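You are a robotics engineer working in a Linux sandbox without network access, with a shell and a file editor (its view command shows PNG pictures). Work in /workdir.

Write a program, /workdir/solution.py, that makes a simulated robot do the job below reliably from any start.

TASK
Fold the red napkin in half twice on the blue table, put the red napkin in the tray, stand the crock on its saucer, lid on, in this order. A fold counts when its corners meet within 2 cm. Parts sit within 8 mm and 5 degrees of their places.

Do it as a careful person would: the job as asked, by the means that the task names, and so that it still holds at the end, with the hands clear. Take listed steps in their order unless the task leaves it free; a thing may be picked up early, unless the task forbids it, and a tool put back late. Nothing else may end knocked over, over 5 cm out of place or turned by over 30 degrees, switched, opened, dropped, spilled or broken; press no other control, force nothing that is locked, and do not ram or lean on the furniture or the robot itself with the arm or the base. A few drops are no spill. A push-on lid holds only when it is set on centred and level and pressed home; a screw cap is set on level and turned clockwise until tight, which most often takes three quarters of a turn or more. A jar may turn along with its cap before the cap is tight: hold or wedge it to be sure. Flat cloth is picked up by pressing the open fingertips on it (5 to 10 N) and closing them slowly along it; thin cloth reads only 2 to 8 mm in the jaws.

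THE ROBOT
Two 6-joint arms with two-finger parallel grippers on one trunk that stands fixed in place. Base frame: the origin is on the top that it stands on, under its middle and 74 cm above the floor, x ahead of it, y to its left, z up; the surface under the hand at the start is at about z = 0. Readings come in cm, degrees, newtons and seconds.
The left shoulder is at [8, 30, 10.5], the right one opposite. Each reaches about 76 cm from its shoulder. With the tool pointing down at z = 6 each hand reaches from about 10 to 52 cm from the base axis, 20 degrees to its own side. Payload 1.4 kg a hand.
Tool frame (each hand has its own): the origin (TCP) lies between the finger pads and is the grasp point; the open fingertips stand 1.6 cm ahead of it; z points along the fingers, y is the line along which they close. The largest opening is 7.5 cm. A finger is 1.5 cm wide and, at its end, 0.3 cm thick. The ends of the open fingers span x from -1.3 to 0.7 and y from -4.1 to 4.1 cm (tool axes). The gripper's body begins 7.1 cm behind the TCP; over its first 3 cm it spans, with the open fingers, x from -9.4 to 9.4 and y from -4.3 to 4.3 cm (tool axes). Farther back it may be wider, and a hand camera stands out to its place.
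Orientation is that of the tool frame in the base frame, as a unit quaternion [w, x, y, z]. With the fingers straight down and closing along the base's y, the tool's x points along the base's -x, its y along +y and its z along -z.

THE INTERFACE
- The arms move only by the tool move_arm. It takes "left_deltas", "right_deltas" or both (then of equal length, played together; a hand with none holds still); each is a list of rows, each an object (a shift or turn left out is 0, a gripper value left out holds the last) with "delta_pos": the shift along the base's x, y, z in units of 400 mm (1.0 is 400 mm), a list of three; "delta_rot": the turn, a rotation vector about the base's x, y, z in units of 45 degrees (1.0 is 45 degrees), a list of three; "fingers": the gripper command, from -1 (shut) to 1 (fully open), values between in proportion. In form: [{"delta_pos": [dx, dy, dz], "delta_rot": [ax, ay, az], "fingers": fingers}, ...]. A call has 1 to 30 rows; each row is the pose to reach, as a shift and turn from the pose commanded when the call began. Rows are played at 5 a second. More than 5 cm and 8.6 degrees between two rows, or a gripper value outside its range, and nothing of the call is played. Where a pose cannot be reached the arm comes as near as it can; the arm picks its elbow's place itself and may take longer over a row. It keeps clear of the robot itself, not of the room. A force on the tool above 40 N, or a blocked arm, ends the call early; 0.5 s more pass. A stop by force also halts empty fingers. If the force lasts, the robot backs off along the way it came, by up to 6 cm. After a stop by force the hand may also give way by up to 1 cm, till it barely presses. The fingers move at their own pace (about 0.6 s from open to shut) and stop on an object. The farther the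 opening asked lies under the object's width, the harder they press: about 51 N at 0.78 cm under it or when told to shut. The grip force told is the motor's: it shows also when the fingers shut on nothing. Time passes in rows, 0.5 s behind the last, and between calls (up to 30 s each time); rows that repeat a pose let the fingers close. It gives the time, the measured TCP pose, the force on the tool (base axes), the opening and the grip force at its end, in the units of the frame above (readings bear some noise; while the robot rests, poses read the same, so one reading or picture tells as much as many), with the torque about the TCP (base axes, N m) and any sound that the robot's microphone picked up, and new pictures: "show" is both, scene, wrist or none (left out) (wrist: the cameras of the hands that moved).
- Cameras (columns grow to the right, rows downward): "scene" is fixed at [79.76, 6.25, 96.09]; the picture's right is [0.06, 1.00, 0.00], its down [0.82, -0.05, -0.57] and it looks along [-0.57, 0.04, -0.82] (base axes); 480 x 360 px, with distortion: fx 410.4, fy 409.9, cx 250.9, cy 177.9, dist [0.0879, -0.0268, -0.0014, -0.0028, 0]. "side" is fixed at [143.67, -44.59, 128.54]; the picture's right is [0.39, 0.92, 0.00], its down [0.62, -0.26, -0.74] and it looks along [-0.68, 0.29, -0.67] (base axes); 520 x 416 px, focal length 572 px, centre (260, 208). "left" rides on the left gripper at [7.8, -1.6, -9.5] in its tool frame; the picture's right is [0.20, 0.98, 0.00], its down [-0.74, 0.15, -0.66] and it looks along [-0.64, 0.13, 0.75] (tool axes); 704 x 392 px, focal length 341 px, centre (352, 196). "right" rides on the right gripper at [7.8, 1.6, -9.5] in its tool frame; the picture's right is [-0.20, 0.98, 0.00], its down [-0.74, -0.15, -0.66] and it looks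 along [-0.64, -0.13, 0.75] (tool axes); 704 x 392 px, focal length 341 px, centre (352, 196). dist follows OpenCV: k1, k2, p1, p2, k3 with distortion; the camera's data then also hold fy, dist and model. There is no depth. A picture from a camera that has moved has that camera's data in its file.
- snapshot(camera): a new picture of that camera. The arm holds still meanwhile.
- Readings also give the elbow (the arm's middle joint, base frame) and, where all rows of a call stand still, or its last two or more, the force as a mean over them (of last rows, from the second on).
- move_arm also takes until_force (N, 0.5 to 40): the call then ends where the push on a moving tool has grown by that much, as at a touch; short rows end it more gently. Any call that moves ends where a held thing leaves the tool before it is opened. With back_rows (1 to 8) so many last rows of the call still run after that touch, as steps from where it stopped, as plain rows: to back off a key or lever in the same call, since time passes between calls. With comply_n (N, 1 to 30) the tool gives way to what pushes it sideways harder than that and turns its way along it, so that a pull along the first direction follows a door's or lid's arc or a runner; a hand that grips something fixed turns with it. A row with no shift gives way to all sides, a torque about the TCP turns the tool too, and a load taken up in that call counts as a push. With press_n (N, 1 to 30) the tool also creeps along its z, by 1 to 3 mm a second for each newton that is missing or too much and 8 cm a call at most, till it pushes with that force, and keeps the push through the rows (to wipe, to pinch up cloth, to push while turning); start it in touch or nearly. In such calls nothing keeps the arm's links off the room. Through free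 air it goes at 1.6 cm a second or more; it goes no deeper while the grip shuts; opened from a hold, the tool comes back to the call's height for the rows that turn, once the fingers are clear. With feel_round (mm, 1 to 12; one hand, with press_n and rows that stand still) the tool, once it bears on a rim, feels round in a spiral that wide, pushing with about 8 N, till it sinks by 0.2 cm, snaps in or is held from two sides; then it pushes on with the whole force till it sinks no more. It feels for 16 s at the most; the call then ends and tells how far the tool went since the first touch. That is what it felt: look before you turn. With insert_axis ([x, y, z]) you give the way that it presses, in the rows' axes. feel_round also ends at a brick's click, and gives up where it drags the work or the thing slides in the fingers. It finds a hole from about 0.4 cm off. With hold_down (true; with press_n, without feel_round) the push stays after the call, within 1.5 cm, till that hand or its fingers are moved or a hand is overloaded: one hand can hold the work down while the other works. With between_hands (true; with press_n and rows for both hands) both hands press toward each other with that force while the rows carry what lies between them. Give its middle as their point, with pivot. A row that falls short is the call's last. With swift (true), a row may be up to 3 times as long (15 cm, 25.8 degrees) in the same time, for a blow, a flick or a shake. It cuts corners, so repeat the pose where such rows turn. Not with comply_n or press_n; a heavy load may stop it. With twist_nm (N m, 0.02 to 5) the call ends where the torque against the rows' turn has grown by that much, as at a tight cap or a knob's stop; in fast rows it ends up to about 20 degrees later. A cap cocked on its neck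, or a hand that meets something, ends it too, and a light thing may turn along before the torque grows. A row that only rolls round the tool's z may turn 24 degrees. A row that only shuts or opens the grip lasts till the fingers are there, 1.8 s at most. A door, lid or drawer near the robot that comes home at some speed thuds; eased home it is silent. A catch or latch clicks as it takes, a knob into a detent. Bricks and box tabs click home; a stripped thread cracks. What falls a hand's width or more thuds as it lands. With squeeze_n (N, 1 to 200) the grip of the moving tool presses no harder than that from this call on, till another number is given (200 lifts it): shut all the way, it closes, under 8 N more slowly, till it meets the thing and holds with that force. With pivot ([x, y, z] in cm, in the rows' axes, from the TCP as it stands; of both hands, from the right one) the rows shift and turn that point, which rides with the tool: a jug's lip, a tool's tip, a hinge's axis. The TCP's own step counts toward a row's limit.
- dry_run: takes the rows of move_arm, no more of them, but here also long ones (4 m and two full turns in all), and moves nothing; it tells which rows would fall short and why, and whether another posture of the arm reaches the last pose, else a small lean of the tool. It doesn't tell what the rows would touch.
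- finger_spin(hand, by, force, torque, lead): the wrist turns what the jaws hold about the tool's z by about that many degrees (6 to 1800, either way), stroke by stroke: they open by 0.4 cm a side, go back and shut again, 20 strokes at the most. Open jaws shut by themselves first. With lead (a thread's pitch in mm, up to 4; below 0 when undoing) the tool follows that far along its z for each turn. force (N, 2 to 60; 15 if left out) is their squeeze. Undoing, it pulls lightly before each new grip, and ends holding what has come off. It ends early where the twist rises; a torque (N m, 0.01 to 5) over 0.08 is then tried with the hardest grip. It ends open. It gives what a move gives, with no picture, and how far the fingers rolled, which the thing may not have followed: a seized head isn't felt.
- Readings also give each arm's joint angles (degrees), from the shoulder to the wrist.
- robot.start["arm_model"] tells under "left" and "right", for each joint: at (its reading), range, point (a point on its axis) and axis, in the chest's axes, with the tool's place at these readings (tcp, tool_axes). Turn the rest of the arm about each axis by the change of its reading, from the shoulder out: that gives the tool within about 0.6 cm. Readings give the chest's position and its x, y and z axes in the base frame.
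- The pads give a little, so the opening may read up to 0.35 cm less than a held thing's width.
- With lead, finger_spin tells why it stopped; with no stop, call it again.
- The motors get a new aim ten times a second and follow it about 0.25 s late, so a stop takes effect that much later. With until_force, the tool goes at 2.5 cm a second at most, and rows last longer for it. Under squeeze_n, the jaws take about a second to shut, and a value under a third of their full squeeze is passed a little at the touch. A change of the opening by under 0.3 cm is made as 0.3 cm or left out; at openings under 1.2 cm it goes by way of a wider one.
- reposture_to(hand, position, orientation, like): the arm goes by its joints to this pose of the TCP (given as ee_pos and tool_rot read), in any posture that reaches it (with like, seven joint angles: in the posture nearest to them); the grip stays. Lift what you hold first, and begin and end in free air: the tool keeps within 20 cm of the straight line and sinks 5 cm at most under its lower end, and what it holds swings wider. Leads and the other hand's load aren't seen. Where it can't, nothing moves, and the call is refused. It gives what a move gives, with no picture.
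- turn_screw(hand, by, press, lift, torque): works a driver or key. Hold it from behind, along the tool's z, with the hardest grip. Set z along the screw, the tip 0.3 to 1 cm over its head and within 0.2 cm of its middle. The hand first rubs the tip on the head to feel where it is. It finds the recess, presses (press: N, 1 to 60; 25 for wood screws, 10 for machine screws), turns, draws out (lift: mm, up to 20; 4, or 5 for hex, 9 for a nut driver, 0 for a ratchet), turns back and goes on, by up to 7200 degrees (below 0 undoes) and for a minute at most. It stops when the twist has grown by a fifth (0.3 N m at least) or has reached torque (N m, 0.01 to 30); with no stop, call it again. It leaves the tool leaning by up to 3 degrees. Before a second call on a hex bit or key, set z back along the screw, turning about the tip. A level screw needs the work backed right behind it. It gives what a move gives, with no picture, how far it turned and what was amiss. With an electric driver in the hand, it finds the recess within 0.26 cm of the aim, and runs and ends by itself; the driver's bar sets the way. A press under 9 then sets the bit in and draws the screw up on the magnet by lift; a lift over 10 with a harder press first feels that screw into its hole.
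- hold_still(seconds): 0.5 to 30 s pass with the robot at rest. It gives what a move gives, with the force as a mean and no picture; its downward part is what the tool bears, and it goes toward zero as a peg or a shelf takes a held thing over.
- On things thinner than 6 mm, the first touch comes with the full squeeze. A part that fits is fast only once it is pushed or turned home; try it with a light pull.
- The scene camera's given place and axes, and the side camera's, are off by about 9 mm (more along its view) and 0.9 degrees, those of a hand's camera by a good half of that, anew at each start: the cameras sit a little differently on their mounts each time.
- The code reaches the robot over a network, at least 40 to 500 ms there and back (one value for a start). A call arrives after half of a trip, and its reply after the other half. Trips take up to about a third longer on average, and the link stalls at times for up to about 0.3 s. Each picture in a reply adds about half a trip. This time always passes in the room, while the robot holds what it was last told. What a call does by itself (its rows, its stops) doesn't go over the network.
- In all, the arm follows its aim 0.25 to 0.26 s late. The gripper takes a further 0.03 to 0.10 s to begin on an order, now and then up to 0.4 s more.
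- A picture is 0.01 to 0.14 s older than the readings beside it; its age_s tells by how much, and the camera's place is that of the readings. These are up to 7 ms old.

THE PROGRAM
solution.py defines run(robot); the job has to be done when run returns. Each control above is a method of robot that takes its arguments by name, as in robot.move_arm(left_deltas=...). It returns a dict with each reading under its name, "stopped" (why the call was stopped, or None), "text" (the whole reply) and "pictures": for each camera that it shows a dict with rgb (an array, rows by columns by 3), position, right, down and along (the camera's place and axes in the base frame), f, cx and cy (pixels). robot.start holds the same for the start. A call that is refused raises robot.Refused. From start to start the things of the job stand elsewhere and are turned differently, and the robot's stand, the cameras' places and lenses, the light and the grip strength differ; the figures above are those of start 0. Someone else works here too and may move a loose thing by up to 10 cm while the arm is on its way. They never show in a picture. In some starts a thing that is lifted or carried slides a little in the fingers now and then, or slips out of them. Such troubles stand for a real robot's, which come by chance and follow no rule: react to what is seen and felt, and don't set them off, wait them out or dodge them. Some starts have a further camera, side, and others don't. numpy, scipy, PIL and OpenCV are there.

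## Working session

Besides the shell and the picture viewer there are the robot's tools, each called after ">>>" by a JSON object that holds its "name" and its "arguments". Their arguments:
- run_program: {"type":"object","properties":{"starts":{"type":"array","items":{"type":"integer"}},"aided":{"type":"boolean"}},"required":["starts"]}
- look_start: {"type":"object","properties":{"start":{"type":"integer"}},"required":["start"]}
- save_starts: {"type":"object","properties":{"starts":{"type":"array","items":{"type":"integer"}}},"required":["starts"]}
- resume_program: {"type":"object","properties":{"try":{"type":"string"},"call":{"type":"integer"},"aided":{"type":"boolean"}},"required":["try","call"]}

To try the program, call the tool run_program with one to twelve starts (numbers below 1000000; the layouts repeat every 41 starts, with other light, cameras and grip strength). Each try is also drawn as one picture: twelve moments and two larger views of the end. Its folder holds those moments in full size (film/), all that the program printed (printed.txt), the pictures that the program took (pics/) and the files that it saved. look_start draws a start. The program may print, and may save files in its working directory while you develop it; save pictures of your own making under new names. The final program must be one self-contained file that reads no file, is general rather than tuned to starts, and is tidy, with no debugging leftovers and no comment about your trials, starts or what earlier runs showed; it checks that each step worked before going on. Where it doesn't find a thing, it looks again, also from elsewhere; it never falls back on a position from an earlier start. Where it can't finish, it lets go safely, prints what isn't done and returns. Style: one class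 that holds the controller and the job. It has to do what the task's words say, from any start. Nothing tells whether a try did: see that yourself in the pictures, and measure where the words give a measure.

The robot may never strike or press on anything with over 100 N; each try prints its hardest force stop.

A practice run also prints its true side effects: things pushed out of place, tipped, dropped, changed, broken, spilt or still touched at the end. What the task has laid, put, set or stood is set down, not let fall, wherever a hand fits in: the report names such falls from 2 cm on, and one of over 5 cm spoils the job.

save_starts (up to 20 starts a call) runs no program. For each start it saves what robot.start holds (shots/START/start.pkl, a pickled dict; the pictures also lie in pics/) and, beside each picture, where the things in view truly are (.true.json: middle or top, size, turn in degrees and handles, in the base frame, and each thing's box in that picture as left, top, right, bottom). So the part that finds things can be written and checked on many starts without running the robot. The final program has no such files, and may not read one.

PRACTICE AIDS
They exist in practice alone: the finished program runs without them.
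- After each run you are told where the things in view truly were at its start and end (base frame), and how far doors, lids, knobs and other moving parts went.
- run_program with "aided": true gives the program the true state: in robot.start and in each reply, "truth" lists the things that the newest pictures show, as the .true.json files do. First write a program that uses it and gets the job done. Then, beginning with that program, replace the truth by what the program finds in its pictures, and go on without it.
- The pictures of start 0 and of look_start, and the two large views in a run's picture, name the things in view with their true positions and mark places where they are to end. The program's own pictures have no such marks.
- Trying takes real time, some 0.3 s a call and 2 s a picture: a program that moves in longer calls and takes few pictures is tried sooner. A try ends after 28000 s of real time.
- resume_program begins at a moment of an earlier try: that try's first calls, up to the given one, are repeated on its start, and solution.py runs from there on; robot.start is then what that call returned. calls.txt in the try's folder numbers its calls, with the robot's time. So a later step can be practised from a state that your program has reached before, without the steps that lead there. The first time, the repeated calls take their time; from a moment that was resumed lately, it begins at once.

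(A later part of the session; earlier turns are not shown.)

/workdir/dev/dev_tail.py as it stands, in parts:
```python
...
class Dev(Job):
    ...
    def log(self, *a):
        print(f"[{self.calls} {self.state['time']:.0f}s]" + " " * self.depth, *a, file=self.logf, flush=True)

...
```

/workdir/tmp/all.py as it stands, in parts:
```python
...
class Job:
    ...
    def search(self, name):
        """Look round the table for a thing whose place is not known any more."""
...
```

```bash
cd /workdir; cat dev_bak017/p6_fold.py 2>/dev/null | head -150
```

```text
    # ------------------------------------------------------------ folding

    SLANT, ROUTE, PATH, HEIGHT, WIPE, BIAS = 30, "drag", 0, 1.0, 0, 0.0

    def drawn(self, before, ends):
        """Where two corners have got to since a picture of the scene; None if they are not seen."""
        after = self.look("scene")
        found = [drift(before, after, p) for p in ends]
        fit, shift = max(found, key=lambda f: f[0])
        return None if fit < 0.8 else ends + [s if f > 0.8 and np.linalg.norm(s - shift) < 1.5 else shift for f, s in found]

    def carry_over(self, hands, before, ends, way, insets, slant):
        """Carry the pinched side along a way to the other, whose corners were at these ends in an earlier picture."""
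        def goals(now):
            along = unit(now[0] - now[1])
            ahead = unit(way - (way @ along) * along)
            return {h: now.mean(0) + ((start[h] - middle) @ along) * along - inset[h] * ahead for h in hands}

        def poses(hand, goal, stops):
            """The tool's x turns over with the cloth, but is kept from standing steeply."""
            half, level = np.linalg.norm(goal - start[hand]) / 2, np.sign(first[hand] @ axis) * abs(first[hand][:2] @ way) ** 3 * axis
            return [(vec(*(start[hand] + s * (goal - start[hand])), max(z * half, self.HEIGHT)),
                     aligned(turn(axis, slope) @ first[hand] + math.sin(math.radians(slope)) * level, turn(axis, s * slant) @ -UP))
                    for s, z, slope in stops]
        now = self.drawn(before, ends)
        if now is None:
            raise Unfinished("the napkin has left its place")
        start, axis = {h: self.tip(h)[:2] for h in hands}, np.cross(UP, vec(*way, 0))
        middle = np.mean(list(start.values()), axis=0)
        first = {h: unit(self.pose(h)[1][:, 0] * (1, 1, 0)) for h in hands}
        inset = {h: np.clip(SIDE - (now.mean(0) - start[h]) @ way, *insets) + self.BIAS for h in hands}
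        arc = (((0.2, 0.53, 60), (0.45, 0.9, 90), (0.7, 0.73, 110), (0.9, 0.37, 150), (1, 0, 180)),
               ((0.2, 0.45, 60), (0.5, 0.9, 90), (0.75, 0.52, 120), (0.9, 0.25, 155), (1, 0, 180)))[self.PATH]
        self.carry({h: poses(h, goal, arc[:2]) for h, goal in goals(now).items()}, step=2.2)
        later = self.drawn(before, ends)
        ways = {h: poses(h, goal, arc[2:]) for h, goal in goals(now if later is None else later).items()}
        self.carry(ways, step=2.2)
        turns = {h: self.true(h, self.aimed(h))[1] for h in hands}
        self.settle({h: (ways[h][-1][0] - 1.6 * R[:, 2], R) for h, R in turns.items()}, tries=2)
        self.release(hands, turns)

    def release(self, hands, turns):
        if self.WIPE:
            self.hold({h: 3.0 for h in hands})
            self.nudge({h: self.WIPE * unit(R[:, 1] * (1, 1, 0)) * np.sign(R[:, 1] @ (self.tip(h) - self.places["napkin"]))
                        for h, R in turns.items()}, step=1.0)
        self.let_go(hands, 3.0)

    def folded(self, middle, ahead, length, height):
        """The outline and the corners of the folded napkin."""
        shape = self.map_napkin(HANDS, ring(middle, 0.4 * length + 4, height), sharp=6.0)
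        return shape, corners(shape, ahead)

    def check(self, shape, box, length):
        if np.abs(sides(box) - (SIDE / 2, length, SIDE / 2, length)).max() > 1.3 or ragged(shape.rim, box) > 1.0:
            raise Unfinished("the napkin's corners do not meet")

    def fold_once(self, box, grips):
        """Carry the near corners of the flat napkin over to the far ones; its corners then."""
        way = unit(box[0] + box[3] - box[1] - box[2])
        middle = box.mean(0) + SIDE / 4 * way
        self.rest(*HANDS)
        before = self.look("scene")
        self.take_side(grips)
        self.carry_over(HANDS, before, box[list(FAR)], way, (1.4, 3.6), self.SLANT)
        self.smooth(self.folded(middle, way, SIDE, 0.6)[1], FAR)
        shape, box = self.folded(middle, way, SIDE, 0.6)
        self.check(shape, box, SIDE)
        return box

    def end_grip(self, box):
        """Hand, grip and opening for the middle of one end of the doubled napkin, and the corners of both ends."""
        ends = sorted((box[[0, 1]], box[[3, 2]]), key=lambda e: np.linalg.norm(e.mean(0) - self.places["tray"][:2]))
        for opening, beside in ((6.0, 1.5), (5.0, 0.6), (4.5, -0.3), (4.0, -1.2)):
            for hand, (start, end) in ((h, e) for e in (ends, ends[::-1]) for h in (self.near, self.far)):
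                way, rested = unit(end.mean(0) - start.mean(0)), REST[OTHER[hand]]
                grip = self.edge_grip(hand, start.mean(0) + (opening / 4 - beside) * way, way, opening,
                                      2 if beside > 0 else 0, other=rested, askew=10)
                if grip and self.stance(hand, end.mean(0) - 4 * way, way, 3.0, rested, askew=10) is not None:
                    return hand, grip, opening, start, end
        raise Unfinished("the doubled napkin is out of reach")

    def fold_again(self, box):
        """Carry one end of the doubled napkin over to the other; the corners then, the open one first."""
        hand, grip, opening, start, end = self.end_grip(box)
        way = unit(end.mean(0) - start.mean(0))
        self.rest(*HANDS)
        before = self.look("scene")
        self.pinch({hand: grip}, opening, within=0.15)
        if self.width(hand) <= 0.11:
            raise Unfinished("the doubled napkin could not be pinched")
        self.carry_over([hand], before, end, way, (2.5, 5.5), self.SLANT)
        middle, opened = end.mean(0) - SIDE / 4 * way, lambda box: np.linalg.norm(box - end[0], axis=1).argmin()
        box = self.folded(middle, way, SIDE / 2, 1.0)[1]
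        self.smooth(box, [opened(box)])
        shape, box = self.folded(middle, way, SIDE / 2, 1.0)
        self.check(shape, box, SIDE / 2)
        return np.roll(box, -opened(box), 0)

    def slanted(self, hand, end, way, lean):
        """The tool's turn with which to draw the held cloth along a way, its fingers leaning back by so much."""
        radial, roll = heading(end[:2] - BASE[hand]), heading(self.pose(hand)[1][:, 1]) - 90
        roll = wrap(roll - heading(self.tip(hand)[:2] - BASE[hand]))
        yaws = [wrap(heading(way) + side - radial) for side in (-90, 90)]
        return tool(radial + min(yaws, key=lambda y: abs(y - roll) + 1000 * (abs(y) > 108)), lean, heading(-way))

    def to_tray(self, box):
        """Take the folded napkin by its closed corner and lay it in the middle of the tray."""
        along = diagonal(box, 2)
        for hand in sorted(HANDS, key=lambda h: max(np.linalg.norm(p[:2] - BASE[h]) for p in (box[2], self.places["tray"]))):
            grip = self.edge_grip(hand, box[2], along, 6.0, 4, other=REST[OTHER[hand]], askew=20)
            if grip:
                break
        else:
            raise Unfinished("the folded napkin is out of reach")
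        self.rest(OTHER[hand])
        self.locate("tray", hand)
        tray = self.places["tray"]
        middle = vec(*tray[:2], self.level(tray))
        spot = self.pinch({hand: grip}, 6.0)[hand] * (1, 1, 0)
        if self.width(hand) <= 0.11:
            raise Unfinished("the folded napkin could not be pinched")
        wish = unit(BASE[hand] - tray[:2]) if self.ROUTE == "hang" else unit(middle - spot)[:2] - 0.5 * along
        way = max((turn(UP, tray[2] + 45 + 90 * k)[:, 0] for k in range(4)), key=lambda w: w[:2] @ wish)
        end, R = middle + 7.0 * way, self.pose(hand)[1]
        upright, slanted = (self.slanted(hand, end, way, lean) for lean in (0, 25))
        if self.ROUTE == "hang":
            hang = 19
            top = end - (hang + 1) * way
            self.carry({hand: [(spot + vec(*along, 0) * 4 + 14 * UP, R), (spot + vec(*along, 0) * 4 + (hang + 9) * UP, R)]}, step=3.0)
            self.carry({hand: [(top + (hang + 9) * UP, upright), (top + (hang + 1) * UP, upright)]}, step=3.0, rest=3)
            self.carry({hand: [(end + s * (top - end) + (1.8 + (hang - 1.8) * s ** 1.15) * UP, slanted) for s in (0.75, 0.5, 0.25, 0)]}, step=2.2)
        else:
            via = end - min(16, 0.5 * np.linalg.norm(end - spot)) * way
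            self.carry({hand: [(spot - 3 * vec(*along, 0) + 7.5 * UP, R), (via + 7 * UP, slanted),
                               (end - 6 * way + 5 * UP, slanted), (end + 1.8 * UP, slanted)]}, step=2.2)
        self.let_go([hand], 3.0)
        shape, box = self.folded(middle, turn(UP, tray[2])[:, 0], SIDE / 2, 1.6)
        if distance_to("tray", tray, shape.rim).max() > -0.6:
            raise Unfinished("the napkin did not get into the tray")
        self.check(shape, box, SIDE / 2)
        return box, way
```

```bash
cd /workdir; ls dev_bak017; sed -n '/^def experiment/,$p' dev/x11.py | head -90; for d in runs/017_start{492,577,657,801,888,979,624,708,931}; do echo "== $d"; grep -hE "FOLD1|FOLD2|TRAY|SHIFT| P |knob|SLANT" $d/log.txt | sed -E 's/ +/ /g' | cut -c1-210; done
```

```text
a_core.py
b_exp.py
build.sh
dev_tail.py
main.py
p1_geom.py
p2_vision.py
p3_cloth.py
p4_base.py
p5_spread.py
p6_fold.py
p7_crock.py
p8_job.py
res.py
x1.py
x10.py
x11.py
x2.py
x3.py
x4.py
x5.py
x6.py
x7.py
x8.py
x9.py
xh.py
def experiment(j):
    k = int(os.getcwd().split("start")[-1]) // 41
    layout = int(os.getcwd().split("start")[-1]) % 41
    mapper, over, release, folded = j.map_napkin, j.carry_over, j.release, j.folded
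    now = {}

    def check(shape, box, length):
        try:
            Job.check(j, shape, box, length)
            j.log("NEAT yes", meet(j))
        except Unfinished:
            j.log("NEAT no", meet(j))

    def spy_map(*a, **kw):
        if j.state["time"] > LIMIT + 130 * j.folding:
            raise TimeoutError()
        return mapper(*a, **kw)

    def report(tag):
        C, way = own(j), now["way"]
        B = np.array([[*way, 0], [-way[1], way[0], 0], UP])
        j.log("PAIRS", tag, *[f"{brief(B @ (C[a] - C[b]))} b{brief((B @ (C[b] - now['C'][b]))[:2])} z{C[b, 2]}" for a, b in now["pairs"]])

    def spy_over(hands, before, ends, way, insets, slant):
        C = own(j)
        order = np.argsort(C[:, :2] @ way)
        side = lambda ks: sorted(ks, key=lambda i: C[i, :2] @ (way[1], -way[0]))
        now.update(way=way, C=C, pairs=list(zip(side(order[:2]), side(order[2:]))))
        j.log("OVER", len(hands), "ends", brief(ends), "true", brief(C[side(order[2:]), :2]), {h: brief(j.tip(h)) for h in hands}, "w", [j.width(h) for h in hands])
        over(hands, before, ends, way, insets, slant)

    def spy_release(hands, turns):
        for h in hands:
            j.look(h)
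        j.log("RELEASE", {h: brief(j.tip(h)) for h in hands}, "lean", [round(math.degrees(math.acos(min(1, -j.pose(h)[1][2, 2])))) for h in hands])
        report("held")
        release(hands, turns)

    def spy_folded(*a):
        r = folded(*a)
        report("lies")
        return r
    j.check, j.map_napkin, j.carry_over, j.release, j.folded, j.folding = check, spy_map, spy_over, spy_release, spy_folded, False
    j.prepare()
    redo = k % 2
    while j.state["time"] < LIMIT:
        try:
            j.folding = False
            box, grips = j.spread()
            j.folding = True
            j.PATH, j.HEIGHT, j.WIPE = (k + k // 4) % 2, (0.9, 2.3)[k // 2 % 2], (0, 3)[k % 3 == 0 or k % 12 in (1, 10)]
            j.ROUTE = "hang" if layout in (17, 29, 32) or k // 2 % 2 else "drag"
            j.log("variant", j.PATH, j.HEIGHT, j.WIPE, j.ROUTE)
            k += 7
            box = j.fold_once(box, grips)
            j.log("FOLD1", meet(j))
            if meet(j)[0] > 7 or redo and j.state["time"] < 310:
                redo = False
                continue
            j.HEIGHT += 0.4
            box = j.fold_again(box)
            j.log("FOLD2", meet(j))
            if meet(j)[1] > 9:
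                continue
            box, way = j.to_tray(box)
            j.log("TRAY", meet(j), j.truth["red napkin"]["centre"], j.truth["tray"]["centre"])
            if j.state["time"] < LIMIT + 30:
                j.stack("crock", "saucer", WELL)
                j.stack("lid", "crock", SEAT)
                j.log("STACK", *[j.truth[NAMES[n]]["centre"] for n in RIMS])
            break
        except TimeoutError:
            break
        except Exception as e:
            j.log(repr(e) if isinstance(e, Unfinished) else traceback.format_exc()[-500:])
            j.put_down()
    j.put_down()


LIMIT = 470
== runs/017_start492
[179 277s] FOLD1 (1.2, 30.3)
[222 335s] FOLD2 (2.0, 2.2)
[238 367s] TRAY (1.8, 2.1) [38.0, 43.3, 1.1] [38.0, 45.0, 1.1]
== runs/017_start577
[172 255s] FOLD1 (0.9, 30.9)
[208 308s] FOLD2 (0.9, 1.3)
[226 343s] TRAY (2.1, 5.8) [35.0, 39.4, 2.0] [33.0, 40.0, 1.1]
== runs/017_start657
[191 293s] FOLD1 (1.5, 29.5)
[221 337s] FOLD2 (1.5, 1.7)
[240 373s] TRAY (1.4, 2.0) [39.3, 4.8, 1.0] [38.0, 5.0, 1.1]
== runs/017_start801
[146 266s] FOLD1 (0.8, 29.9)
== runs/017_start888
[166 251s] FOLD1 (2.0, 29.6)
[310 469s] FOLD1 (1.1, 29.8)
[347 517s] FOLD2 (1.1, 1.6)
[365 549s] TRAY (2.1, 2.4) [33.5, 39.2, 1.0] [33.0, 40.0, 1.1]
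== runs/017_start979
[157 297s] FOLD1 (1.5, 29.9)
== runs/017_start624
[184 288s] FOLD1 (2.3, 30.4)
== runs/017_start708
[261 478s] FOLD1 (2.3, 30.6)
[299 541s] FOLD2 (2.4, 5.5)
== runs/017_start931
[195 308s] FOLD1 (2.3, 30.6)
[237 368s] FOLD2 (3.4, 3.9)
```

```bash
cd /workdir; for d in runs/017_start{492,577,657,801,888,979,624,708,931,827}; do echo "== $d"; grep -hE "FOLD1|FOLD2|TRAY|PAIRS|variant" $d/log.txt | sed -E 's/ +/ /g; s/\[[0-9]+ ([0-9]+)s\]/\1/' | cut -c1-150; done
```

```text
== runs/017_start492
212 variant 1 0.9 3 drag
238 PAIRS held [-1.5, -1.5, 0.9] b[0.1, 0.0] z1.3 [-1.2, 2.0, 0.6] b[-0.2, -0.1] z0.1
258 PAIRS lies [-0.4, -1.1, 1.0] b[1.3, -3.1] z0.1 [-0.0, 1.0, 1.4] b[2.9, -3.5] z0.1
277 PAIRS lies [0.4, -0.7, 0.6] b[1.1, -3.3] z0.1 [0.2, 0.7, 1.0] b[3.8, -2.6] z0.1
277 FOLD1 (1.2, 30.3)
301 PAIRS held [-4.2, -0.9, 3.4] b[0.0, 0.0] z1.2 [-5.0, -1.1, 0.4] b[0.0, 0.0] z0.1
318 PAIRS lies [0.0, 0.4, 0.4] b[0.2, 0.3] z0.3 [-1.6, -1.0, 0.8] b[0.0, 0.1] z0.1
335 PAIRS lies [-0.2, 0.6, 0.7] b[-0.7, 0.9] z0.3 [-1.5, -0.9, 0.8] b[-0.9, 0.7] z0.1
335 FOLD2 (2.0, 2.2)
367 PAIRS lies [-0.3, 0.1, 0.7] b[-38.9, -7.2] z1.0 [-1.8, -0.7, 0.9] b[-39.4, -7.3] z0.7
367 TRAY (1.8, 2.1) [38.0, 43.3, 1.1] [38.0, 45.0, 1.1]
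== runs/017_start577
200 variant 1 2.3 0 hang
223 PAIRS held [-2.4, -2.2, 2.7] b[-0.1, -0.1] z0.3 [-2.3, 1.2, 4.0] b[-0.1, -0.1] z0.1
235 PAIRS lies [-1.0, -1.2, 0.1] b[0.0, -0.2] z0.1 [-0.8, -0.3, 0.5] b[0.0, -0.2] z0.1
255 PAIRS lies [0.2, -0.6, 0.0] b[-0.3, -0.4] z0.1 [-0.6, -0.6, 0.0] b[-0.3, 0.3] z0.1
255 FOLD1 (0.9, 30.9)
284 PAIRS held [-5.3, -1.5, 4.6] b[0.1, 0.1] z0.1 [-6.5, -0.9, 4.4] b[0.3, 0.0] z0.1
293 PAIRS lies [1.1, -0.1, 0.9] b[0.2, 0.1] z0.1 [0.4, 0.9, 0.9] b[0.3, 0.1] z0.1
308 PAIRS lies [1.2, 0.1, 0.6] b[-0.5, -0.4] z0.1 [0.5, 0.8, 0.7] b[-0.4, -0.4] z0.1
308 FOLD2 (0.9, 1.3)
343 PAIRS lies [1.6, -3.5, 0.0] b[-50.2, -6.8] z0.7 [2.3, -3.4, 0.0] b[-49.7, -7.6] z0.7
343 TRAY (2.1, 5.8) [35.0, 39.4, 2.0] [33.0, 40.0, 1.1]
== runs/017_start657
234 variant 0 0.9 0 drag
255 PAIRS held [-3.9, -1.2, 1.7] b[0.9, -0.3] z0.8 [-2.9, 1.2, 1.0] b[0.3, -0.0] z0.1
271 PAIRS lies [-1.9, 0.2, -0.2] b[1.7, 1.1] z0.6 [-1.3, 0.8, 0.1] b[0.3, 0.9] z0.1
293 PAIRS lies [-0.7, -0.0, 0.1] b[1.8, 0.5] z0.1 [-1.2, 0.9, 0.1] b[0.5, 1.0] z0.1
293 FOLD1 (1.5, 29.5)
318 PAIRS held [-4.2, -1.5, 3.2] b[0.0, 0.0] z0.1 [-3.8, -0.8, 3.3] b[0.0, 0.0] z0.2
324 PAIRS lies [0.2, -1.2, 1.1] b[0.0, 0.0] z0.1 [0.6, -0.2, 0.9] b[0.0, 0.0] z0.2
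337 PAIRS lies [0.3, -1.0, 0.5] b[-0.7, 0.4] z0.1 [1.0, 0.2, 0.5] b[-0.9, 0.2] z0.2
337 FOLD2 (1.5, 1.7)
373 PAIRS lies [-0.0, -1.6, 1.0] b[-36.1, -4.7] z0.7 [-0.7, -0.3, 0.4] b[-35.8, -4.7] z0.8
373 TRAY (1.4, 2.0) [39.3, 4.8, 1.0] [38.0, 5.0, 1.1]
== runs/017_start801
191 variant 1 2.3 0 hang
218 PAIRS held [-2.6, -1.6, 2.3] b[-0.1, 0.1] z0.1 [-2.3, 2.2, 3.0] b[0.5, -0.1] z0.9
239 PAIRS lies [0.4, -0.4, 0.6] b[-0.1, 0.1] z0.1 [-0.7, 0.6, -0.1] b[0.6, -0.1] z0.6
266 PAIRS lies [0.5, -0.3, 0.6] b[-0.6, -0.5] z0.1 [-0.3, 0.5, 0.1] b[0.7, 0.4] z0.2
266 FOLD1 (0.8, 29.9)
== runs/017_start888
184 variant 0 0.9 3 drag
209 PAIRS held [-2.9, -1.6, 1.5] b[0.1, -0.0] z0.1 [-2.4, 1.0, -0.3] b[0.5, -0.1] z0.8
227 PAIRS lies [-1.7, -1.3, 0.2] b[0.3, -1.4] z0.1 [-0.6, 0.0, 0.5] b[2.7, -2.1] z0.8
251 PAIRS lies [-1.6, -1.1, 0.2] b[-0.0, -1.9] z0.1 [-0.3, -0.4, 0.2] b[3.0, -1.0] z0.8
251 FOLD1 (2.0, 29.6)
404 variant 1 0.9 0 drag
429 PAIRS held [-2.1, -1.7, 0.6] b[0.2, -0.0] z0.3 [-1.9, 1.2, 1.2] b[0.4, 0.1] z0.4
445 PAIRS lies [-0.5, -0.8, 1.4] b[0.2, -0.2] z0.5 [-1.4, 0.9, 0.8] b[1.0, -0.6] z0.4
469 PAIRS lies [0.2, -0.2, 0.6] b[-0.2, -0.6] z0.5 [-0.6, 0.9, 0.2] b[1.1, 0.2] z0.6
469 FOLD1 (1.1, 29.8)
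491 PAIRS held [-4.9, -1.5, 4.6] b[0.0, 0.0] z0.6 [-4.9, -1.5, 3.2] b[0.0, 0.0] z0.8
501 PAIRS lies [-0.2, -0.1, 1.3] b[0.0, 0.0] z0.6 [-0.6, -0.8, 2.6] b[0.2, 0.1] z0.5
517 PAIRS lies [0.1, 0.1, 0.6] b[-0.7, 0.5] z0.3 [-0.5, -0.1, 1.4] b[0.3, 1.0] z0.4
517 FOLD2 (1.1, 1.6)
549 PAIRS lies [-0.1, -0.9, 0.6] b[-35.9, -7.3] z0.9 [-2.1, -0.2, 1.0] b[-34.9, -7.0] z1.0
549 TRAY (2.1, 2.4) [33.5, 39.2, 1.0] [33.0, 40.0, 1.1]
== runs/017_start979
228 variant 0 2.3 0 hang
259 PAIRS held [-2.3, -1.1, 2.7] b[-0.1, -0.6] z0.4 [-3.7, 1.7, 1.4] b[0.8, -0.6] z0.1
275 PAIRS lies [-0.4, -1.2, 0.1] b[0.0, -0.9] z0.1 [-1.5, 1.0, 1.6] b[0.9, -0.8] z0.1
297 PAIRS lies [-0.6, -1.4, -0.2] b[-0.5, -1.3] z0.4 [-0.6, -0.3, 1.3] b[0.7, -0.3] z0.1
297 FOLD1 (1.5, 29.9)
== runs/017_start624
224 variant 0 2.3 3 hang
245 PAIRS held [-2.4, -0.8, 2.7] b[0.1, -0.1] z0.1 [-0.7, 2.5, 1.4] b[-0.2, -0.2] z0.1
265 PAIRS lies [-0.4, 0.5, 0.0] b[0.1, -0.1] z0.1 [0.6, 1.9, 1.7] b[-0.1, -0.2] z0.1
288 PAIRS lies [-0.1, 0.6, 0.0] b[0.2, -0.7] z0.1 [1.0, 1.5, 1.4] b[0.4, 0.2] z0.1
288 FOLD1 (2.3, 30.4)
== runs/017_start708
395 variant 1 0.9 0 drag
434 PAIRS held [-3.0, -0.7, 1.3] b[1.2, 0.1] z0.4 [-0.2, 1.4, 0.9] b[-0.1, 0.2] z1.0
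452 PAIRS lies [-2.1, 0.0, 0.6] b[1.6, 0.6] z0.5 [1.6, 1.2, 0.0] b[0.1, 0.2] z0.8
478 PAIRS lies [-1.1, 0.8, 0.4] b[2.1, -0.0] z0.4 [1.8, 1.3, -0.6] b[0.6, 0.7] z0.8
478 FOLD1 (2.3, 30.6)
510 PAIRS held [-2.1, -3.0, 3.0] b[-0.0, 0.4] z0.2 [-3.4, -3.7, 3.5] b[0.1, 0.5] z0.8
522 PAIRS lies [-1.2, -2.6, 2.3] b[-0.0, 0.4] z0.2 [-3.3, -2.6, 3.4] b[0.1, 0.5] z0.8
541 PAIRS lies [-1.4, -2.3, 1.9] b[-1.1, 0.7] z0.1 [-4.1, -2.7, 1.4] b[-1.0, 0.8] z0.9
541 FOLD2 (2.4, 5.5)
581 PAIRS lies [-3.6, -1.3, -1.9] b[-33.9, -13.2] z2.6 [-5.4, -0.2, -1.6] b[-35.6, -10.8] z2.3
== runs/017_start931
247 variant 1 2.3 3 hang
273 PAIRS held [-3.5, -0.9, 4.5] b[0.2, 0.1] z0.1 [-1.3, 1.0, 2.3] b[0.1, -0.0] z0.1
288 PAIRS lies [-1.1, 0.8, 0.5] b[0.3, 0.1] z0.1 [1.8, 0.7, 0.3] b[0.2, -0.2] z0.1
308 PAIRS lies [-0.7, 1.0, 0.3] b[-0.2, -0.4] z0.1 [2.2, 0.8, 0.0] b[-0.2, 0.2] z0.1
308 FOLD1 (2.3, 30.6)
337 PAIRS held [-2.6, 4.7, 4.3] b[0.2, -0.2] z0.5 [-2.1, 3.3, 6.7] b[0.2, -0.2] z0.1
351 PAIRS lies [-0.3, 2.8, 1.2] b[0.2, -0.4] z0.4 [2.8, 1.4, 1.0] b[0.2, -0.3] z0.1
368 PAIRS lies [-0.2, 2.9, 1.1] b[-0.7, 0.3] z0.4 [2.8, 1.2, 0.9] b[-0.6, 0.5] z0.1
368 FOLD2 (3.4, 3.9)
415 PAIRS lies [-7.1, -3.5, -1.9] b[74.9, 4.7] z2.6 [-7.6, -13.4, -2.3] b[77.0, 11.3] z3.0
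== runs/017_start827
316 variant 1 0.9 0 drag
348 PAIRS held [-2.2, -0.6, 2.7] b[0.0, 0.0] z0.1 [-4.1, 0.5, 2.0] b[0.2, 0.1] z0.1
370 PAIRS lies [-0.3, -0.8, 0.5] b[0.2, 0.2] z0.1 [-2.3, -0.2, 0.1] b[1.3, -0.2] z0.1
402 PAIRS lies [0.0, -0.7, 0.5] b[-0.3, -0.2] z0.1 [-2.0, -0.4, 0.0] b[1.9, 0.8] z0.1
402 FOLD1 (2.0, 30.5)
432 PAIRS held [-16.8, 1.3, 0.4] b[0.0, 0.2] z0.1 [-4.7, -1.5, 4.4] b[0.2, 0.2] z0.1
448 PAIRS lies [-16.8, 1.3, 0.7] b[0.0, 0.2] z0.1 [-1.8, -1.6, 2.3] b[0.1, 0.3] z0.1
476 PAIRS lies [-16.8, 0.1, 0.7] b[-0.9, 1.4] z0.1 [-1.5, -1.4, 0.2] b[-0.6, 1.6] z0.1
476 FOLD2 (16.0, 17.3)
```

```bash
cd /workdir; for f in edge_grip press slide pinch take_side side_grips stroke smooth; do for b in 017; do python3 - <<E
import re
s=open('dev_bak$b/p5_spread.py').read()
m=re.search(r'    def $f\(.*?(?=\n    def |\Z)',s,re.S)
print(m.group(0) if m else 'no $f')
E
done; done; for d in runs/018_start{206,345,372,439,494,540,660}; do echo "== $d"; grep -hE "FOLD1|FOLD2|TRAY|PAIRS| P |variant" $d/log.txt | sed -E 's/ +/ /g; s/\[[0-9]+ ([0-9]+)s\]/\1/' | cut -c1-150; done
```

```text
    def edge_grip(self, hand, edge, way, opening, layers=1, **options):
        """Point and turn for a pinch with one finger on the cloth and one on the table beside its edge; or None."""
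        point = edge + opening / 4 * way
        R = self.stance(hand, point, way, opening, **options)
        return None if R is None else (point, dipped(R, -6.5 * (layers + 2 * math.hypot(*R[:2, 2])) / opening * way))

    def press(self, grips, opening, within=0.3):
        """Set the fingertips down at each hand's point and turn, and press; how far they were sent below the touch."""
        # A leaning finger touches with its edge and slides ahead; the arm gives, which raises the finger farther from its base.
        touch = {h: vec(*(xy - 1.5 * R[:2, 2]), self.level(xy) + 0.5 * abs(R[2, 0])) for h, (xy, R) in grips.items()}
        turns = {h: dipped(R, 1.1 * unit(xy - BASE[h])) for h, (xy, R) in grips.items()}
        above = lambda z: {h: (touch[h] + z * UP - 1.6 * R[:, 2], R) for h, R in turns.items()}
        self.swing({h: self.command(h, *self.within_reach(h, *pose)) for h, pose in above(9).items()}, {h: opening for h in grips})
        self.glide({h: [pose] for h, pose in above(2.5).items()}, step=3.0)
        self.settle(above(2.5), within, tries=2)
        if any(np.linalg.norm((self.tip(h) - touch[h])[:2]) > 1.2 for h in grips):
            self.nudge({h: 7 * UP for h in grips})
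            raise Unfinished("a hand did not get to the napkin")
        depth = {h: 0.3 + 0.024 * np.linalg.norm(xy - BASE[h]) for h, (xy, R) in grips.items()}
        self.nudge({h: (touch[h][2] - depth[h] - self.tip(h)[2]) * UP for h in grips}, step=0.8)
        more = {h: min(0.7, (10 - self.state[h + "_force"][2]) / 8) for h in grips if self.state[h + "_force"][2] < 7}
        if more:
            self.nudge({h: -d * UP for h, d in more.items()})
        return {h: d + more.get(h, 0) for h, d in depth.items()}

no slide
    def pinch(self, grips, opening, within=0.3):
        """Press the open fingertips on the cloth, shut them slowly and lift a little; where they shut."""
        depth = self.press(grips, opening, within)
        widths = np.r_[np.linspace(opening, 1.3, math.ceil((opening - 1.3) / 1.5) + 1)[1:], 0]
        self.holding.update(grips)
        self.hold({h: widths for h in grips}, len(widths))
        spots = {h: self.tip(h) for h in grips}
        self.nudge({h: (2.5 + depth[h]) * UP for h in grips})
        return spots

    def take_side(self, grips):
        """Take two neighbouring corners, one with each hand."""
        self.pinch(grips, 4.0)
        for hand in [h for h in HANDS if self.width(h) <= 0.11]:
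            self.let_go([hand])
            point = grips[hand][0]
            shape = self.map_napkin([hand], ring(point, 8, 0.3), lambda xy: np.linalg.norm(xy - point, axis=1) < 9)
            self.take(hand, shape, lambda rim: -np.linalg.norm(rim - point, axis=1), roll=self.roll(hand))

    def side_grips(self, shape, tips):
        """Grips on two neighbouring corners, rolled so that the tools can turn with the cloth; or None."""
        return self.both(lambda h, other: self.edge_grip(h, tips[h], inward(shape, tips[h]), 4.0, other=other, askew=50, roll=self.roll(h)))

    def stroke(self, grips, ways):
        """One finger of each hand holds the cloth down while the other slides out against a way."""
        self.rest(*[h for h in HANDS if h not in grips])
        depth = self.press(grips, 1.3)
        widths = np.linspace(1.3, 7.0, 6)[1:]
        tracks = {}
        for hand in grips:
            p, R = self.true(hand, self.aimed(hand))
            out = -R[:, 1] * np.sign(R[:2, 1] @ ways[hand]) * (1, 1, 0)
            tracks[hand] = [self.command(hand, p + (w / 2 - 0.3) * out, R) for w in widths]
        self.play(tracks, {h: widths for h in grips})
        self.nudge({h: (6 + depth[h]) * UP for h in grips})

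    def smooth(self, box, ks):
        """Stroke these corners flat, two at once if the hands reach."""
        def grip(hand, k, other):
            way = diagonal(box, k)
            R = self.stance(hand, box[k] + 1.2 * way, way, 6.0, other, askew=20, overhang=9)
            return None if R is None or self.margin(box[k] + 4 * way) < 0.8 else (box[k] + 4.2 * way, dipped(R, 1.8 * way))
        grips = len(ks) == 2 and self.both(lambda h, other: grip(h, ks[HANDS.index(h)], other))
        if grips:
            return self.stroke(grips, {h: diagonal(box, k) for h, k in zip(HANDS, ks)})
        for k in ks:
            for hand in sorted(HANDS, key=lambda h: abs(np.linalg.norm(box[k] - BASE[h]) - 36)):
                found = grip(hand, k, REST[OTHER[hand]])
                if found:
                    self.stroke({hand: found}, {hand: diagonal(box, k)})
                    break

== runs/018_start206
230 variant 5.2 2.3 None
266 FOLD1 (1.4, 30.5)
356 FOLD2 (3.3, 3.7)
== runs/018_start345
232 variant 4.0 2.3 None
265 FOLD1 (2.6, 31.1)
350 FOLD2 (1.7, 2.1)
399 TRAY (4.0, 5.2) [32.1, 70.2, 1.4] [33.0, 70.0, 1.1]
== runs/018_start372
229 variant 5.2 2.3 hang
364 variant 4.0 2.3 None
542 variant 5.2 3.2 None
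578 FOLD1 (3.4, 31.1)
674 FOLD2 (2.0, 2.9)
== runs/018_start439
212 variant 4.0 3.2 None
247 FOLD1 (3.0, 30.6)
332 FOLD2 (11.9, 12.1)
539 variant 5.2 2.3 None
577 FOLD1 (3.2, 30.1)
673 FOLD2 (2.8, 3.7)
== runs/018_start494
481 variant 4.0 2.3 hang
546 FOLD1 (2.9, 30.5)
628 FOLD2 (1.9, 2.0)
== runs/018_start540
267 variant 5.2 2.3 None
302 FOLD1 (3.4, 30.5)
394 FOLD2 (2.3, 4.0)
431 TRAY (2.8, 3.7) [36.9, 46.3, 1.4] [37.0, 47.1, 1.1]
== runs/018_start660
204 variant 4.0 2.3 None
240 FOLD1 (9.4, 34.4)
```

```bash
cd /workdir; cat tmp/rep.py | head -70; sed -n 1,176p dev/dev_tail.py | head -120
```

```text
import json,glob,pickle,sys,os
open('/workdir/tmp/all.py','w').write(''.join(open(_f).read() for _f in sorted(glob.glob('/workdir/dev/p[0-9]*.py')))); exec(compile(open('/workdir/tmp/all.py').read(),'/workdir/tmp/all.py','exec'))
np.set_printoptions(precision=2,suppress=True,linewidth=200)
NAMES = {"saucer": "saucer", "lid": "crock lid", "crock": "soup crock", "tray": "tray", "napkin": "red napkin"}
def things(s):
    T={}
    for f in glob.glob(f'/workdir/shots/{s}/pics/*.true.json') or glob.glob(f'/workdir/shots/{s%41}/pics/*.true.json'):
        for t in json.load(open(f))['things']: T[t['name']]=t
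    return T
class FakeRobot:
    def __init__(s,start): s.start=start
def trace(run):
    out=[]
    with open(f'/workdir/runs/{run}/trace.pkl','rb') as f:
        while True:
            try: out.append(pickle.load(f))
            except Exception: return out
def replay(run,calls=None,fresh=False):
    """job, views as they were (or with zero errors when fresh)"""
    tr=[t for t in trace(run) if t[0]=='view']; j=Job(FakeRobot(tr[0][4])); V=[]
    files={n:iter(sorted(glob.glob(f'/workdir/runs/{run}/pics/*_{n}.png'),key=lambda f:int(f.split('/')[-1].split('_')[0]))[-sum(t[2]==n for t in tr):]) for n in ('left','right','scene','side')}
    for _,call,name,pic,state,errors,places,truth in tr:
        f=next(files[name])
        if calls is not None and call not in calls: continue
        j.state=state
        if not fresh: j.errors=errors; j.places=places
        v=j.view(name,dict(pic,rgb=cv2.imread(f)[...,::-1].copy())); v['call']=call; v['truth']=truth; v['places']=places; V.append(v)
    return j,V
def montage(ims,cols,scale=1,out='/workdir/tmp/m.png'):
    ims=[cv2.resize(i,None,fx=scale,fy=scale,interpolation=cv2.INTER_AREA if scale<1 else cv2.INTER_CUBIC) for i in ims]
    H=max(i.shape[0] for i in ims);W=max(i.shape[1] for i in ims); M=np.zeros((-(-len(ims)//cols)*H,cols*W,3),np.uint8)
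    for k,i in enumerate(ims): M[k//cols*H:k//cols*H+i.shape[0],k%cols*W:k%cols*W+i.shape[1]]=i if i.ndim==3 else i[...,None]
    cv2.imwrite(out,M[...,::-1])


import pickle, time, traceback, os
np.set_printoptions(precision=2, suppress=True, linewidth=200)
NAMES = {"saucer": "saucer", "lid": "crock lid", "crock": "soup crock", "tray": "tray", "napkin": "red napkin"}


class Spy:
    """Passes calls on to the robot and notes what comes back."""
    def __init__(self, robot, job):
        self._r, self._j, self.start, self.Refused = robot, job, robot.start, robot.Refused

    def __getattr__(self, name):
        def call(**kw):
            r = getattr(self._r, name)(**kw)
            self._j.note(name, kw, r)
            return r
        return call


def brief(x):
    if isinstance(x, np.ndarray):
        return str(np.round(x, 1).tolist()) if x.size < 10 else "..."
    if isinstance(x, dict) and "rgb" in x:
        return "view"
    if isinstance(x, dict):
        return "{" + " ".join(f"{k[0]}:{brief(v)}" for k, v in x.items()) + "}"
    if isinstance(x, Shape):
        return f"shape{x.area:.0f}"
    if isinstance(x, (tuple, list)):
        return "(" + " ".join(brief(v) for v in x if not (isinstance(v, np.ndarray) and v.shape == (3, 3))) + ")"
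    if isinstance(x, float):
        return f"{x:.2f}"
    return "" if callable(x) else str(x)


class Dev(Job):
    def __init__(self, robot):
        self.truth, self.calls, self.shots, self.t0, self.depth = {}, 0, 0, time.time(), 0
        self.logf = open("log.txt", "w")
        self.trace = open("trace.pkl", "wb")
        super().__init__(Spy(robot, self))
        self.calls = -1
        self.note("start", {}, robot.start)

    def note(self, name, kw, r):
        self.calls += 1
        for t in r.get("truth") or []:
            old = self.truth.get(t["name"])
            if old and t["name"] in ("saucer", "crock lid", "soup crock", "tray") and np.linalg.norm(np.subtract(old["centre"], t["centre"])) > 0.25:
                self.log("   moved", t["name"], old["centre"], t["centre"], "tilt", t["tilt"])
            self.truth[t["name"]] = t
        if name not in ("snapshot", "start"):
            extra = [l[:220] for l in r["text"].split("\n") if not l.startswith(("left_", "right_", "time", "chest", "left joints", "right joints", "stops so far"))]
            if extra:
                self.log("   !", name, extra)
            if "left_ee_pos" in r:
                pickle.dump(("move", self.calls, {h: self.aimed(h) for h in HANDS}, {k: v for k, v in r.items() if k not in ("pictures", "text")}), self.trace)

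    def log(self, *a):
        print(f"[{self.calls} {self.state['time']:.0f}s]" + " " * self.depth, *a, file=self.logf, flush=True)

    def view(self, name, picture):
        v = super().view(name, picture)
        pickle.dump(("view", self.calls, name, {k: x for k, x in picture.items() if k != "rgb"}, {k: x for k, x in self.state.items() if k not in ("pictures", "text")},
                     {k: x.copy() for k, x in self.errors.items()}, {k: None if x is None else np.array(x) for k, x in self.places.items()}, dict(self.truth)), self.trace)
        self.trace.flush()
        v["call"] = self.calls
        return v

    def say(self, h, tag=""):
        p, R = self.pose(h)
        self.log(tag, h, p, "lag", self.reading(h)[0] - self.aim[h][0], "F", self.state.get(h + "_mean force", self.state[h + "_force"]), "w", self.width(h))

    def nap(self, tag=""):
        t = self.truth.get("red napkin")
        if t:
            C = np.array(t["own_corners"])
            d = lambda a, b: round(float(np.linalg.norm(C[a] - C[b])), 1)
            self.log("   nap", tag, t["own_corners"], t["lies_open"], t["top_z"], "sides", d(0, 1), d(2, 3), "|", d(1, 2), d(3, 0), "diag", d(0, 2), d(1, 3))
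            return C

    def report_places(self):
        self.log("errors", self.errors["left"], self.errors["right"])
        if self.truth:
            self.log("place err", *[f"{n} {self.places[n][:2] - self.truth[NAMES[n]]['centre'][:2]}" for n in STUFF], "yaw", self.places["tray"][2])

    def survey(self):
        super().survey()
        self.report_places()

    def plan_zone(self):
        r = super().plan_zone()
        self.log("zone", self.middle, heading(self.axes[:, 0]), self.near, r)
        pickle.dump(("zone", self.calls, dict(middle=self.middle, axes=self.axes, near=self.near, far=self.far, inside=self.inside)), self.trace)
        return r

    def map_napkin(self, hands, guess, matters=None, **kw):
        shape = super().map_napkin(hands, guess, matters, **kw)
        box = corners(shape, self.axes[:, 0])
        self.log(f"map area {shape.area:.0f}", "box", brief(box), "sides", sides(box), "blunt", blunt(shape, box), f"ragged {ragged(shape.rim, box):.2f}")
        self.nap()
        pickle.dump(("shape", self.calls, tuple(shape), self.truth.get("red napkin")), self.trace)
        return shape

    def pinch(self, grips, opening, *a, **kw):
        spots = super().pinch(grips, opening, *a, **kw)
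        for h in grips:
            R = grips[h][1]
            self.log("pinch", h, brief(grips[h][0]), "at", spots[h], "op", opening, "y", brief(R[:, 1]), "z", brief(R[:, 2]), "w", self.width(h), offs(self, h))
        return spots

    def let_go(self, hands, *a):
        self.log("let_go", {h: brief(self.tip(h)) for h in hands}); self.nap("held")
        return super().let_go(hands, *a)

    def locate(self, name, hand):
        view = super().locate(name, hand); p = self.places[name]
        t = self.truth.get(NAMES[name])
        self.log("locate", name, hand, p, *(["err", p[:2] - t["centre"][:2], "foot", t["foot_top_z"], "tilt", t["tilt"]] if t else []))
```

```bash
cd /workdir; cat > tmp/g1.py <<'E'
# pair offsets over time between FOLD1 and FOLD2, from the logs
import re,glob,sys,numpy as np
np.set_printoptions(precision=1,suppress=True,linewidth=200)
for d in sorted(glob.glob(f'runs/{sys.argv[1]}_*')):
    L=open(d+'/log.txt').read().split('\n')
    for i,l in enumerate(L):
        if 'FOLD1' not in l: continue
        def C(l): return np.array(eval(re.search(r'\[\[.*?\]\]',l).group(0)))
        k=max(n for n in range(i) if ' nap ' in L[n]); c=C(L[k])
        ps=min(([(0, 1), (3, 2)], [(1, 2), (0, 3)]), key=lambda ps: sum(np.linalg.norm(c[a] - c[b]) for a, b in ps))
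        # which is top: moved since the flat state
        f=max(n for n in range(k) if ' nap ' in L[n] and np.linalg.norm(C(L[n])[ps[0][0]]-C(L[n])[ps[0][1]])>26); c0=C(L[f])
        ps=[(a,b) if np.linalg.norm(c[a]-c0[a])>np.linalg.norm(c[b]-c0[b]) else (b,a) for a,b in ps]
        print(d[5:],'pairs',ps)
        for n in range(k,len(L)):
            if ' nap ' in L[n]:
                c=C(L[n]); 
                lat=c[ps[0][1],:2]-c[ps[1][1],:2]
                if np.linalg.norm(lat)<26: break
                lat/=np.linalg.norm(lat); way=np.array([lat[1],-lat[0]]); way*=np.sign(way@(c0[ps[0][1],:2]-c0[ps[0][0],:2]))
                print('   ',L[n][:12],*[f"{a}: along {(c[a]-c[b])[:2]@way:5.1f} out {(c[a]-c[b])[:2]@lat*s:5.1f} z {c[a,2]} {c[b,2]} |" for (a,b),s in zip(ps,(1,-1))], 'top',L[n].split(']]')[1].split()[1])
            if re.search(r'stroke|shove',L[n]): print('      ',L[n][:40])
E
python3 tmp/g1.py 018; python3 tmp/g1.py 017
```

```text
018_start206 pairs [(0, 1), (3, 2)]
    [183 266s]   0: along  -1.4 out  -0.3 z 0.3 0.3 | 3: along  -1.0 out  -0.6 z 0.8 0.1 | top 1.6
       [183 266s]  > shove [[51.5, -12.3], [35.
       [190 280s]  < shove [-16.0, 1.6]
    [199 291s]   0: along  -1.5 out  -0.2 z 0.3 0.3 | 3: along  -1.1 out  -0.6 z 0.9 0.1 | top 1.6
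    [214 309s]   0: along  -1.4 out  -0.2 z 0.3 0.3 | 3: along  -1.0 out  -0.5 z 0.9 0.1 | top 1.8
018_start345 pairs [(0, 1), (3, 2)]
    [192 265s]   0: along  -0.8 out  -0.9 z 1.7 0.1 | 3: along  -2.2 out  -1.1 z 1.2 0.2 | top 1.7
       [192 265s]  > shove [[48.7, 0.2], [33.2,
       [199 277s]  < shove [-12.0, 0.0]
    [206 286s]   0: along  -0.9 out  -0.8 z 1.6 0.1 | 3: along  -2.6 out  -1.1 z 1.2 0.2 | top 1.6
    [220 307s]   0: along  -0.1 out  -0.3 z 1.3 0.1 | 3: along  -1.7 out  -0.5 z 0.9 0.3 | top 1.6
018_start372 pairs [(1, 0), (2, 3)]
    [393 578s]   1: along  -2.4 out  -1.8 z 1.6 0.1 | 2: along  -0.9 out   0.1 z 1.0 0.1 | top 1.6
       [393 578s]  > shove [[47.5, 23.5], [31.9
       [401 592s]  < shove [-10.0, 1.8]
    [410 602s]   1: along  -2.8 out  -1.9 z 1.6 0.1 | 2: along  -1.0 out   0.1 z 1.1 0.1 | top 1.6
    [425 624s]   1: along  -2.4 out  -1.6 z 0.8 0.1 | 2: along  -0.7 out   0.5 z 0.3 0.1 | top 1.6
018_start439 pairs [(2, 1), (3, 0)]
    [177 247s]   2: along  -0.3 out  -0.2 z 0.8 0.1 | 3: along  -2.5 out  -1.2 z 1.3 0.1 | top 1.5
       [177 247s]  > shove [[50.0, 6.9], [34.2,
       [184 259s]  < shove [-12.0, -2.0]
    [191 267s]   2: along  -0.4 out  -0.2 z 0.8 0.1 | 3: along  -2.8 out  -1.3 z 1.3 0.1 | top 1.5
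    [205 285s]   2: along  -0.3 out   0.2 z 0.7 0.1 | 3: along  -1.6 out  -0.3 z 1.6 0.1 | top 1.6
018_start439 pairs [(1, 0), (2, 3)]
    [413 577s]   1: along  -2.7 out  -1.4 z 1.2 0.1 | 2: along  -0.9 out  -0.8 z 0.7 1.1 | top 1.7
       [413 577s]  > shove [[48.7, 3.9], [33.0,
       [422 590s]  < shove [-10.1, -1.1]
    [431 602s]   1: along  -2.9 out  -1.5 z 1.2 0.1 | 2: along  -1.0 out  -0.8 z 0.6 1.1 | top 1.7
    [448 626s]   1: along  -2.9 out  -1.4 z 1.1 0.1 | 2: along  -0.6 out  -0.5 z 0.6 1.1 | top 1.7
018_start494 pairs [(1, 0), (2, 3)]
    [390 546s]   1: along  -1.3 out  -0.8 z 0.7 0.1 | 2: along  -2.2 out  -0.4 z 2.0 0.1 | top 2.0
       [390 546s]  > shove [[47.4, 26.7], [31.8
       [397 558s]  < shove [-8.1, 1.7]
    [402 564s]   1: along  -1.6 out  -0.7 z 0.7 0.1 | 2: along  -2.4 out  -0.4 z 2.0 0.1 | top 2.0
    [418 586s]   1: along  -1.4 out  -0.5 z 0.7 0.1 | 2: along  -2.1 out  -0.4 z 2.0 0.1 | top 2.0
018_start540 pairs [(1, 2), (0, 3)]
    [217 302s]   1: along  -2.9 out  -1.5 z 1.2 0.3 | 0: along  -1.4 out  -0.2 z 0.4 1.1 | top 1.6
       [217 302s]  > shove [[51.7, 33.2], [36.2
       [224 314s]  < shove [-14.1, -1.6]
    [231 322s]   1: along  -3.0 out  -1.6 z 1.3 0.3 | 0: along  -1.5 out  -0.2 z 0.4 1.1 | top 1.6
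    [249 346s]   1: along  -3.1 out  -1.9 z 1.0 0.2 | 0: along  -1.5 out  -0.2 z 0.4 1.1 | top 1.6
018_start660 pairs [(0, 1), (3, 2)]
    [173 240s]   0: along  -9.0 out   2.7 z 0.5 0.7 | 3: along  -3.3 out  -4.4 z 0.1 0.2 | top 3.4
    [180 246s]   0: along  -9.0 out   2.7 z 0.5 0.7 | 3: along  -3.3 out  -4.4 z 0.1 0.2 | top 3.4
    [192 267s]   0: along  -8.9 out   3.2 z 0.3 0.7 | 3: along  -3.5 out  -3.2 z 0.1 0.6 | top 5.1
    [202 277s]   0: along  -9.1 out   3.0 z 0.2 0.7 | 3: along  -3.5 out  -3.3 z 0.1 0.6 | top 2.2
    [213 298s]   0: along  -9.8 out   3.4 z 0.2 0.7 | 3: along  -3.8 out  -3.3 z 0.1 0.4 | top 5.3
    [223 308s]   0: along  -9.9 out   3.3 z 0.2 0.7 | 3: along  -3.7 out  -3.4 z 0.1 0.3 | top 1.6
    [234 330s]   0: along  -9.8 out   3.0 z 0.3 0.6 | 3: along  -4.3 out  -4.3 z 0.1 0.2 | top 4.7
    [244 340s]   0: along -10.0 out   2.9 z 0.4 0.6 | 3: along  -4.3 out  -4.3 z 0.1 0.3 | top 1.6
    [256 362s]   0: along  -9.8 out   2.2 z 0.4 0.8 | 3: along  -5.3 out  -2.4 z 0.1 0.1 | top 4.3
    [266 373s]   0: along  -9.6 out   2.5 z 0.3 0.6 | 3: along  -5.3 out  -2.3 z 0.1 0.1 | top 2.2
    [278 395s]   0: along  27.7 out   3.0 z 0.1 3.7 | 3: along  28.1 out   1.1 z 0.1 4.0 | top 4.3
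    [288 408s]   0: along  29.6 out   2.7 z 0.1 1.0 | 3: along  31.0 out  -1.5 z 0.1 0.1 | top 1.1
    [315 446s]   0: along  29.9 out   2.8 z 0.1 0.9 | 3: along  30.9 out  -0.4 z 0.1 0.1 | top 1.0
    [335 474s]   0: along  30.2 out   3.0 z 0.1 0.5 | 3: along  30.9 out   0.1 z 0.1 0.1 | top 1.4
017_start492 pairs [(0, 1), (3, 2)]
    [179 277s]   0: along   0.3 out  -0.7 z 1.1 0.1 | 3: along   0.3 out  -0.7 z 0.7 0.1 | top 1.6
017_start577 pairs [(1, 0), (2, 3)]
    [172 255s]   1: along   0.2 out  -0.6 z 0.1 0.1 | 2: along  -0.6 out   0.6 z 0.1 0.1 | top 1.4
017_start624 pairs [(0, 1), (3, 2)]
    [184 288s]   0: along   1.0 out  -1.5 z 1.5 0.1 | 3: along  -0.1 out   0.6 z 0.1 0.1 | top 1.6
    [193 301s]   0: along   1.0 out  -1.5 z 1.5 0.1 | 3: along  -0.1 out   0.6 z 0.1 0.1 | top 1.6
017_start657 pairs [(0, 1), (3, 2)]
    [191 293s]   0: along  -0.7 out  -0.0 z 0.2 0.1 | 3: along  -1.2 out  -0.8 z 0.2 0.1 | top 1.4
017_start708 pairs [(0, 1), (3, 2)]
    [261 478s]   0: along   1.6 out  -1.5 z 0.2 0.8 | 3: along  -1.1 out   0.6 z 0.8 0.4 | top 1.7
017_start801 pairs [(1, 0), (2, 3)]
    [146 266s]   1: along  -0.3 out  -0.5 z 0.3 0.2 | 2: along   0.5 out  -0.3 z 0.7 0.1 | top 1.6
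    [151 273s]   1: along  -0.3 out  -0.5 z 0.3 0.2 | 2: along   0.5 out  -0.3 z 0.7 0.1 | top 1.6
017_start827 pairs [(1, 2), (0, 3)]
    [196 402s]   1: along  -2.0 out   0.2 z 0.1 0.1 | 0: along  -0.1 out  -0.7 z 0.6 0.1 | top 1.6
017_start888 pairs [(1, 0), (2, 3)]
    [166 251s]   1: along  -1.7 out  -1.0 z 0.3 0.1 | 2: along  -0.3 out   0.4 z 1.0 0.8 | top 1.2
    [173 257s]   1: along  -1.7 out  -1.0 z 0.3 0.1 | 2: along  -0.3 out   0.4 z 1.0 0.8 | top 1.2
017_start888 pairs [(1, 2), (0, 3)]
    [310 469s]   1: along  -0.6 out  -0.9 z 0.8 0.6 | 0: along   0.2 out  -0.2 z 1.1 0.5 | top 1.2
017_start931 pairs [(0, 1), (3, 2)]
    [195 308s]   0: along   2.1 out  -1.0 z 0.1 0.1 | 3: along  -0.8 out   0.9 z 0.4 0.1 | top 1.6
017_start979 pairs [(2, 1), (3, 0)]
    [157 297s]   2: along  -0.6 out   0.3 z 1.4 0.1 | 3: along  -0.7 out  -1.4 z 0.2 0.4 | top 1.4
    [162 305s]   2: along  -0.6 out   0.3 z 1.4 0.1 | 3: along  -0.7 out  -1.4 z 0.2 0.4 | top 1.4
    [178 338s]   2: along  -1.6 out  -1.0 z 1.1 0.1 | 3: along -10.3 out -11.0 z 3.1 2.7 | top 10.6
    [192 366s]   2: along  -4.1 out  -2.3 z 1.6 3.4 | 3: along  -7.8 out  -6.6 z 5.3 1.0 | top 5.3
    [198 374s]   2: along  -4.0 out  -2.0 z 1.4 3.2 | 3: along  -9.1 out  -9.5 z 1.4 0.6 | top 4.4
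    [209 405s]   2: along  25.1 out  -2.4 z 1.0 1.9 | 3: along  22.3 out   4.8 z 0.1 2.8 | top 3.2
    [215 414s]   2: along  25.2 out  -3.3 z 1.1 1.7 | 3: along  21.6 out   4.0 z 0.1 0.8 | top 3.0
    [215 414s]   2: along  25.2 out  -3.3 z 1.1 1.7 | 3: along  21.6 out   4.0 z 0.1 0.8 | top 3.0
    [224 429s]   2: along  23.1 out  -1.8 z 1.1 0.3 | 3: along  22.0 out   2.3 z 0.1 0.9 | top 1.4
    [231 441s]   2: along  20.7 out  -3.3 z 3.6 0.4 | 3: along  21.8 out   0.7 z 0.1 0.8 | top 3.6
    [237 448s]   2: along  20.7 out  -3.3 z 3.6 0.4 | 3: along  21.8 out   0.7 z 0.1 0.8 | top 3.6
    [248 472s]   2: along -28.7 out  -0.7 z 3.2 0.1 | 3: along -28.5 out  -2.1 z 1.6 0.2 | top 3.2
```

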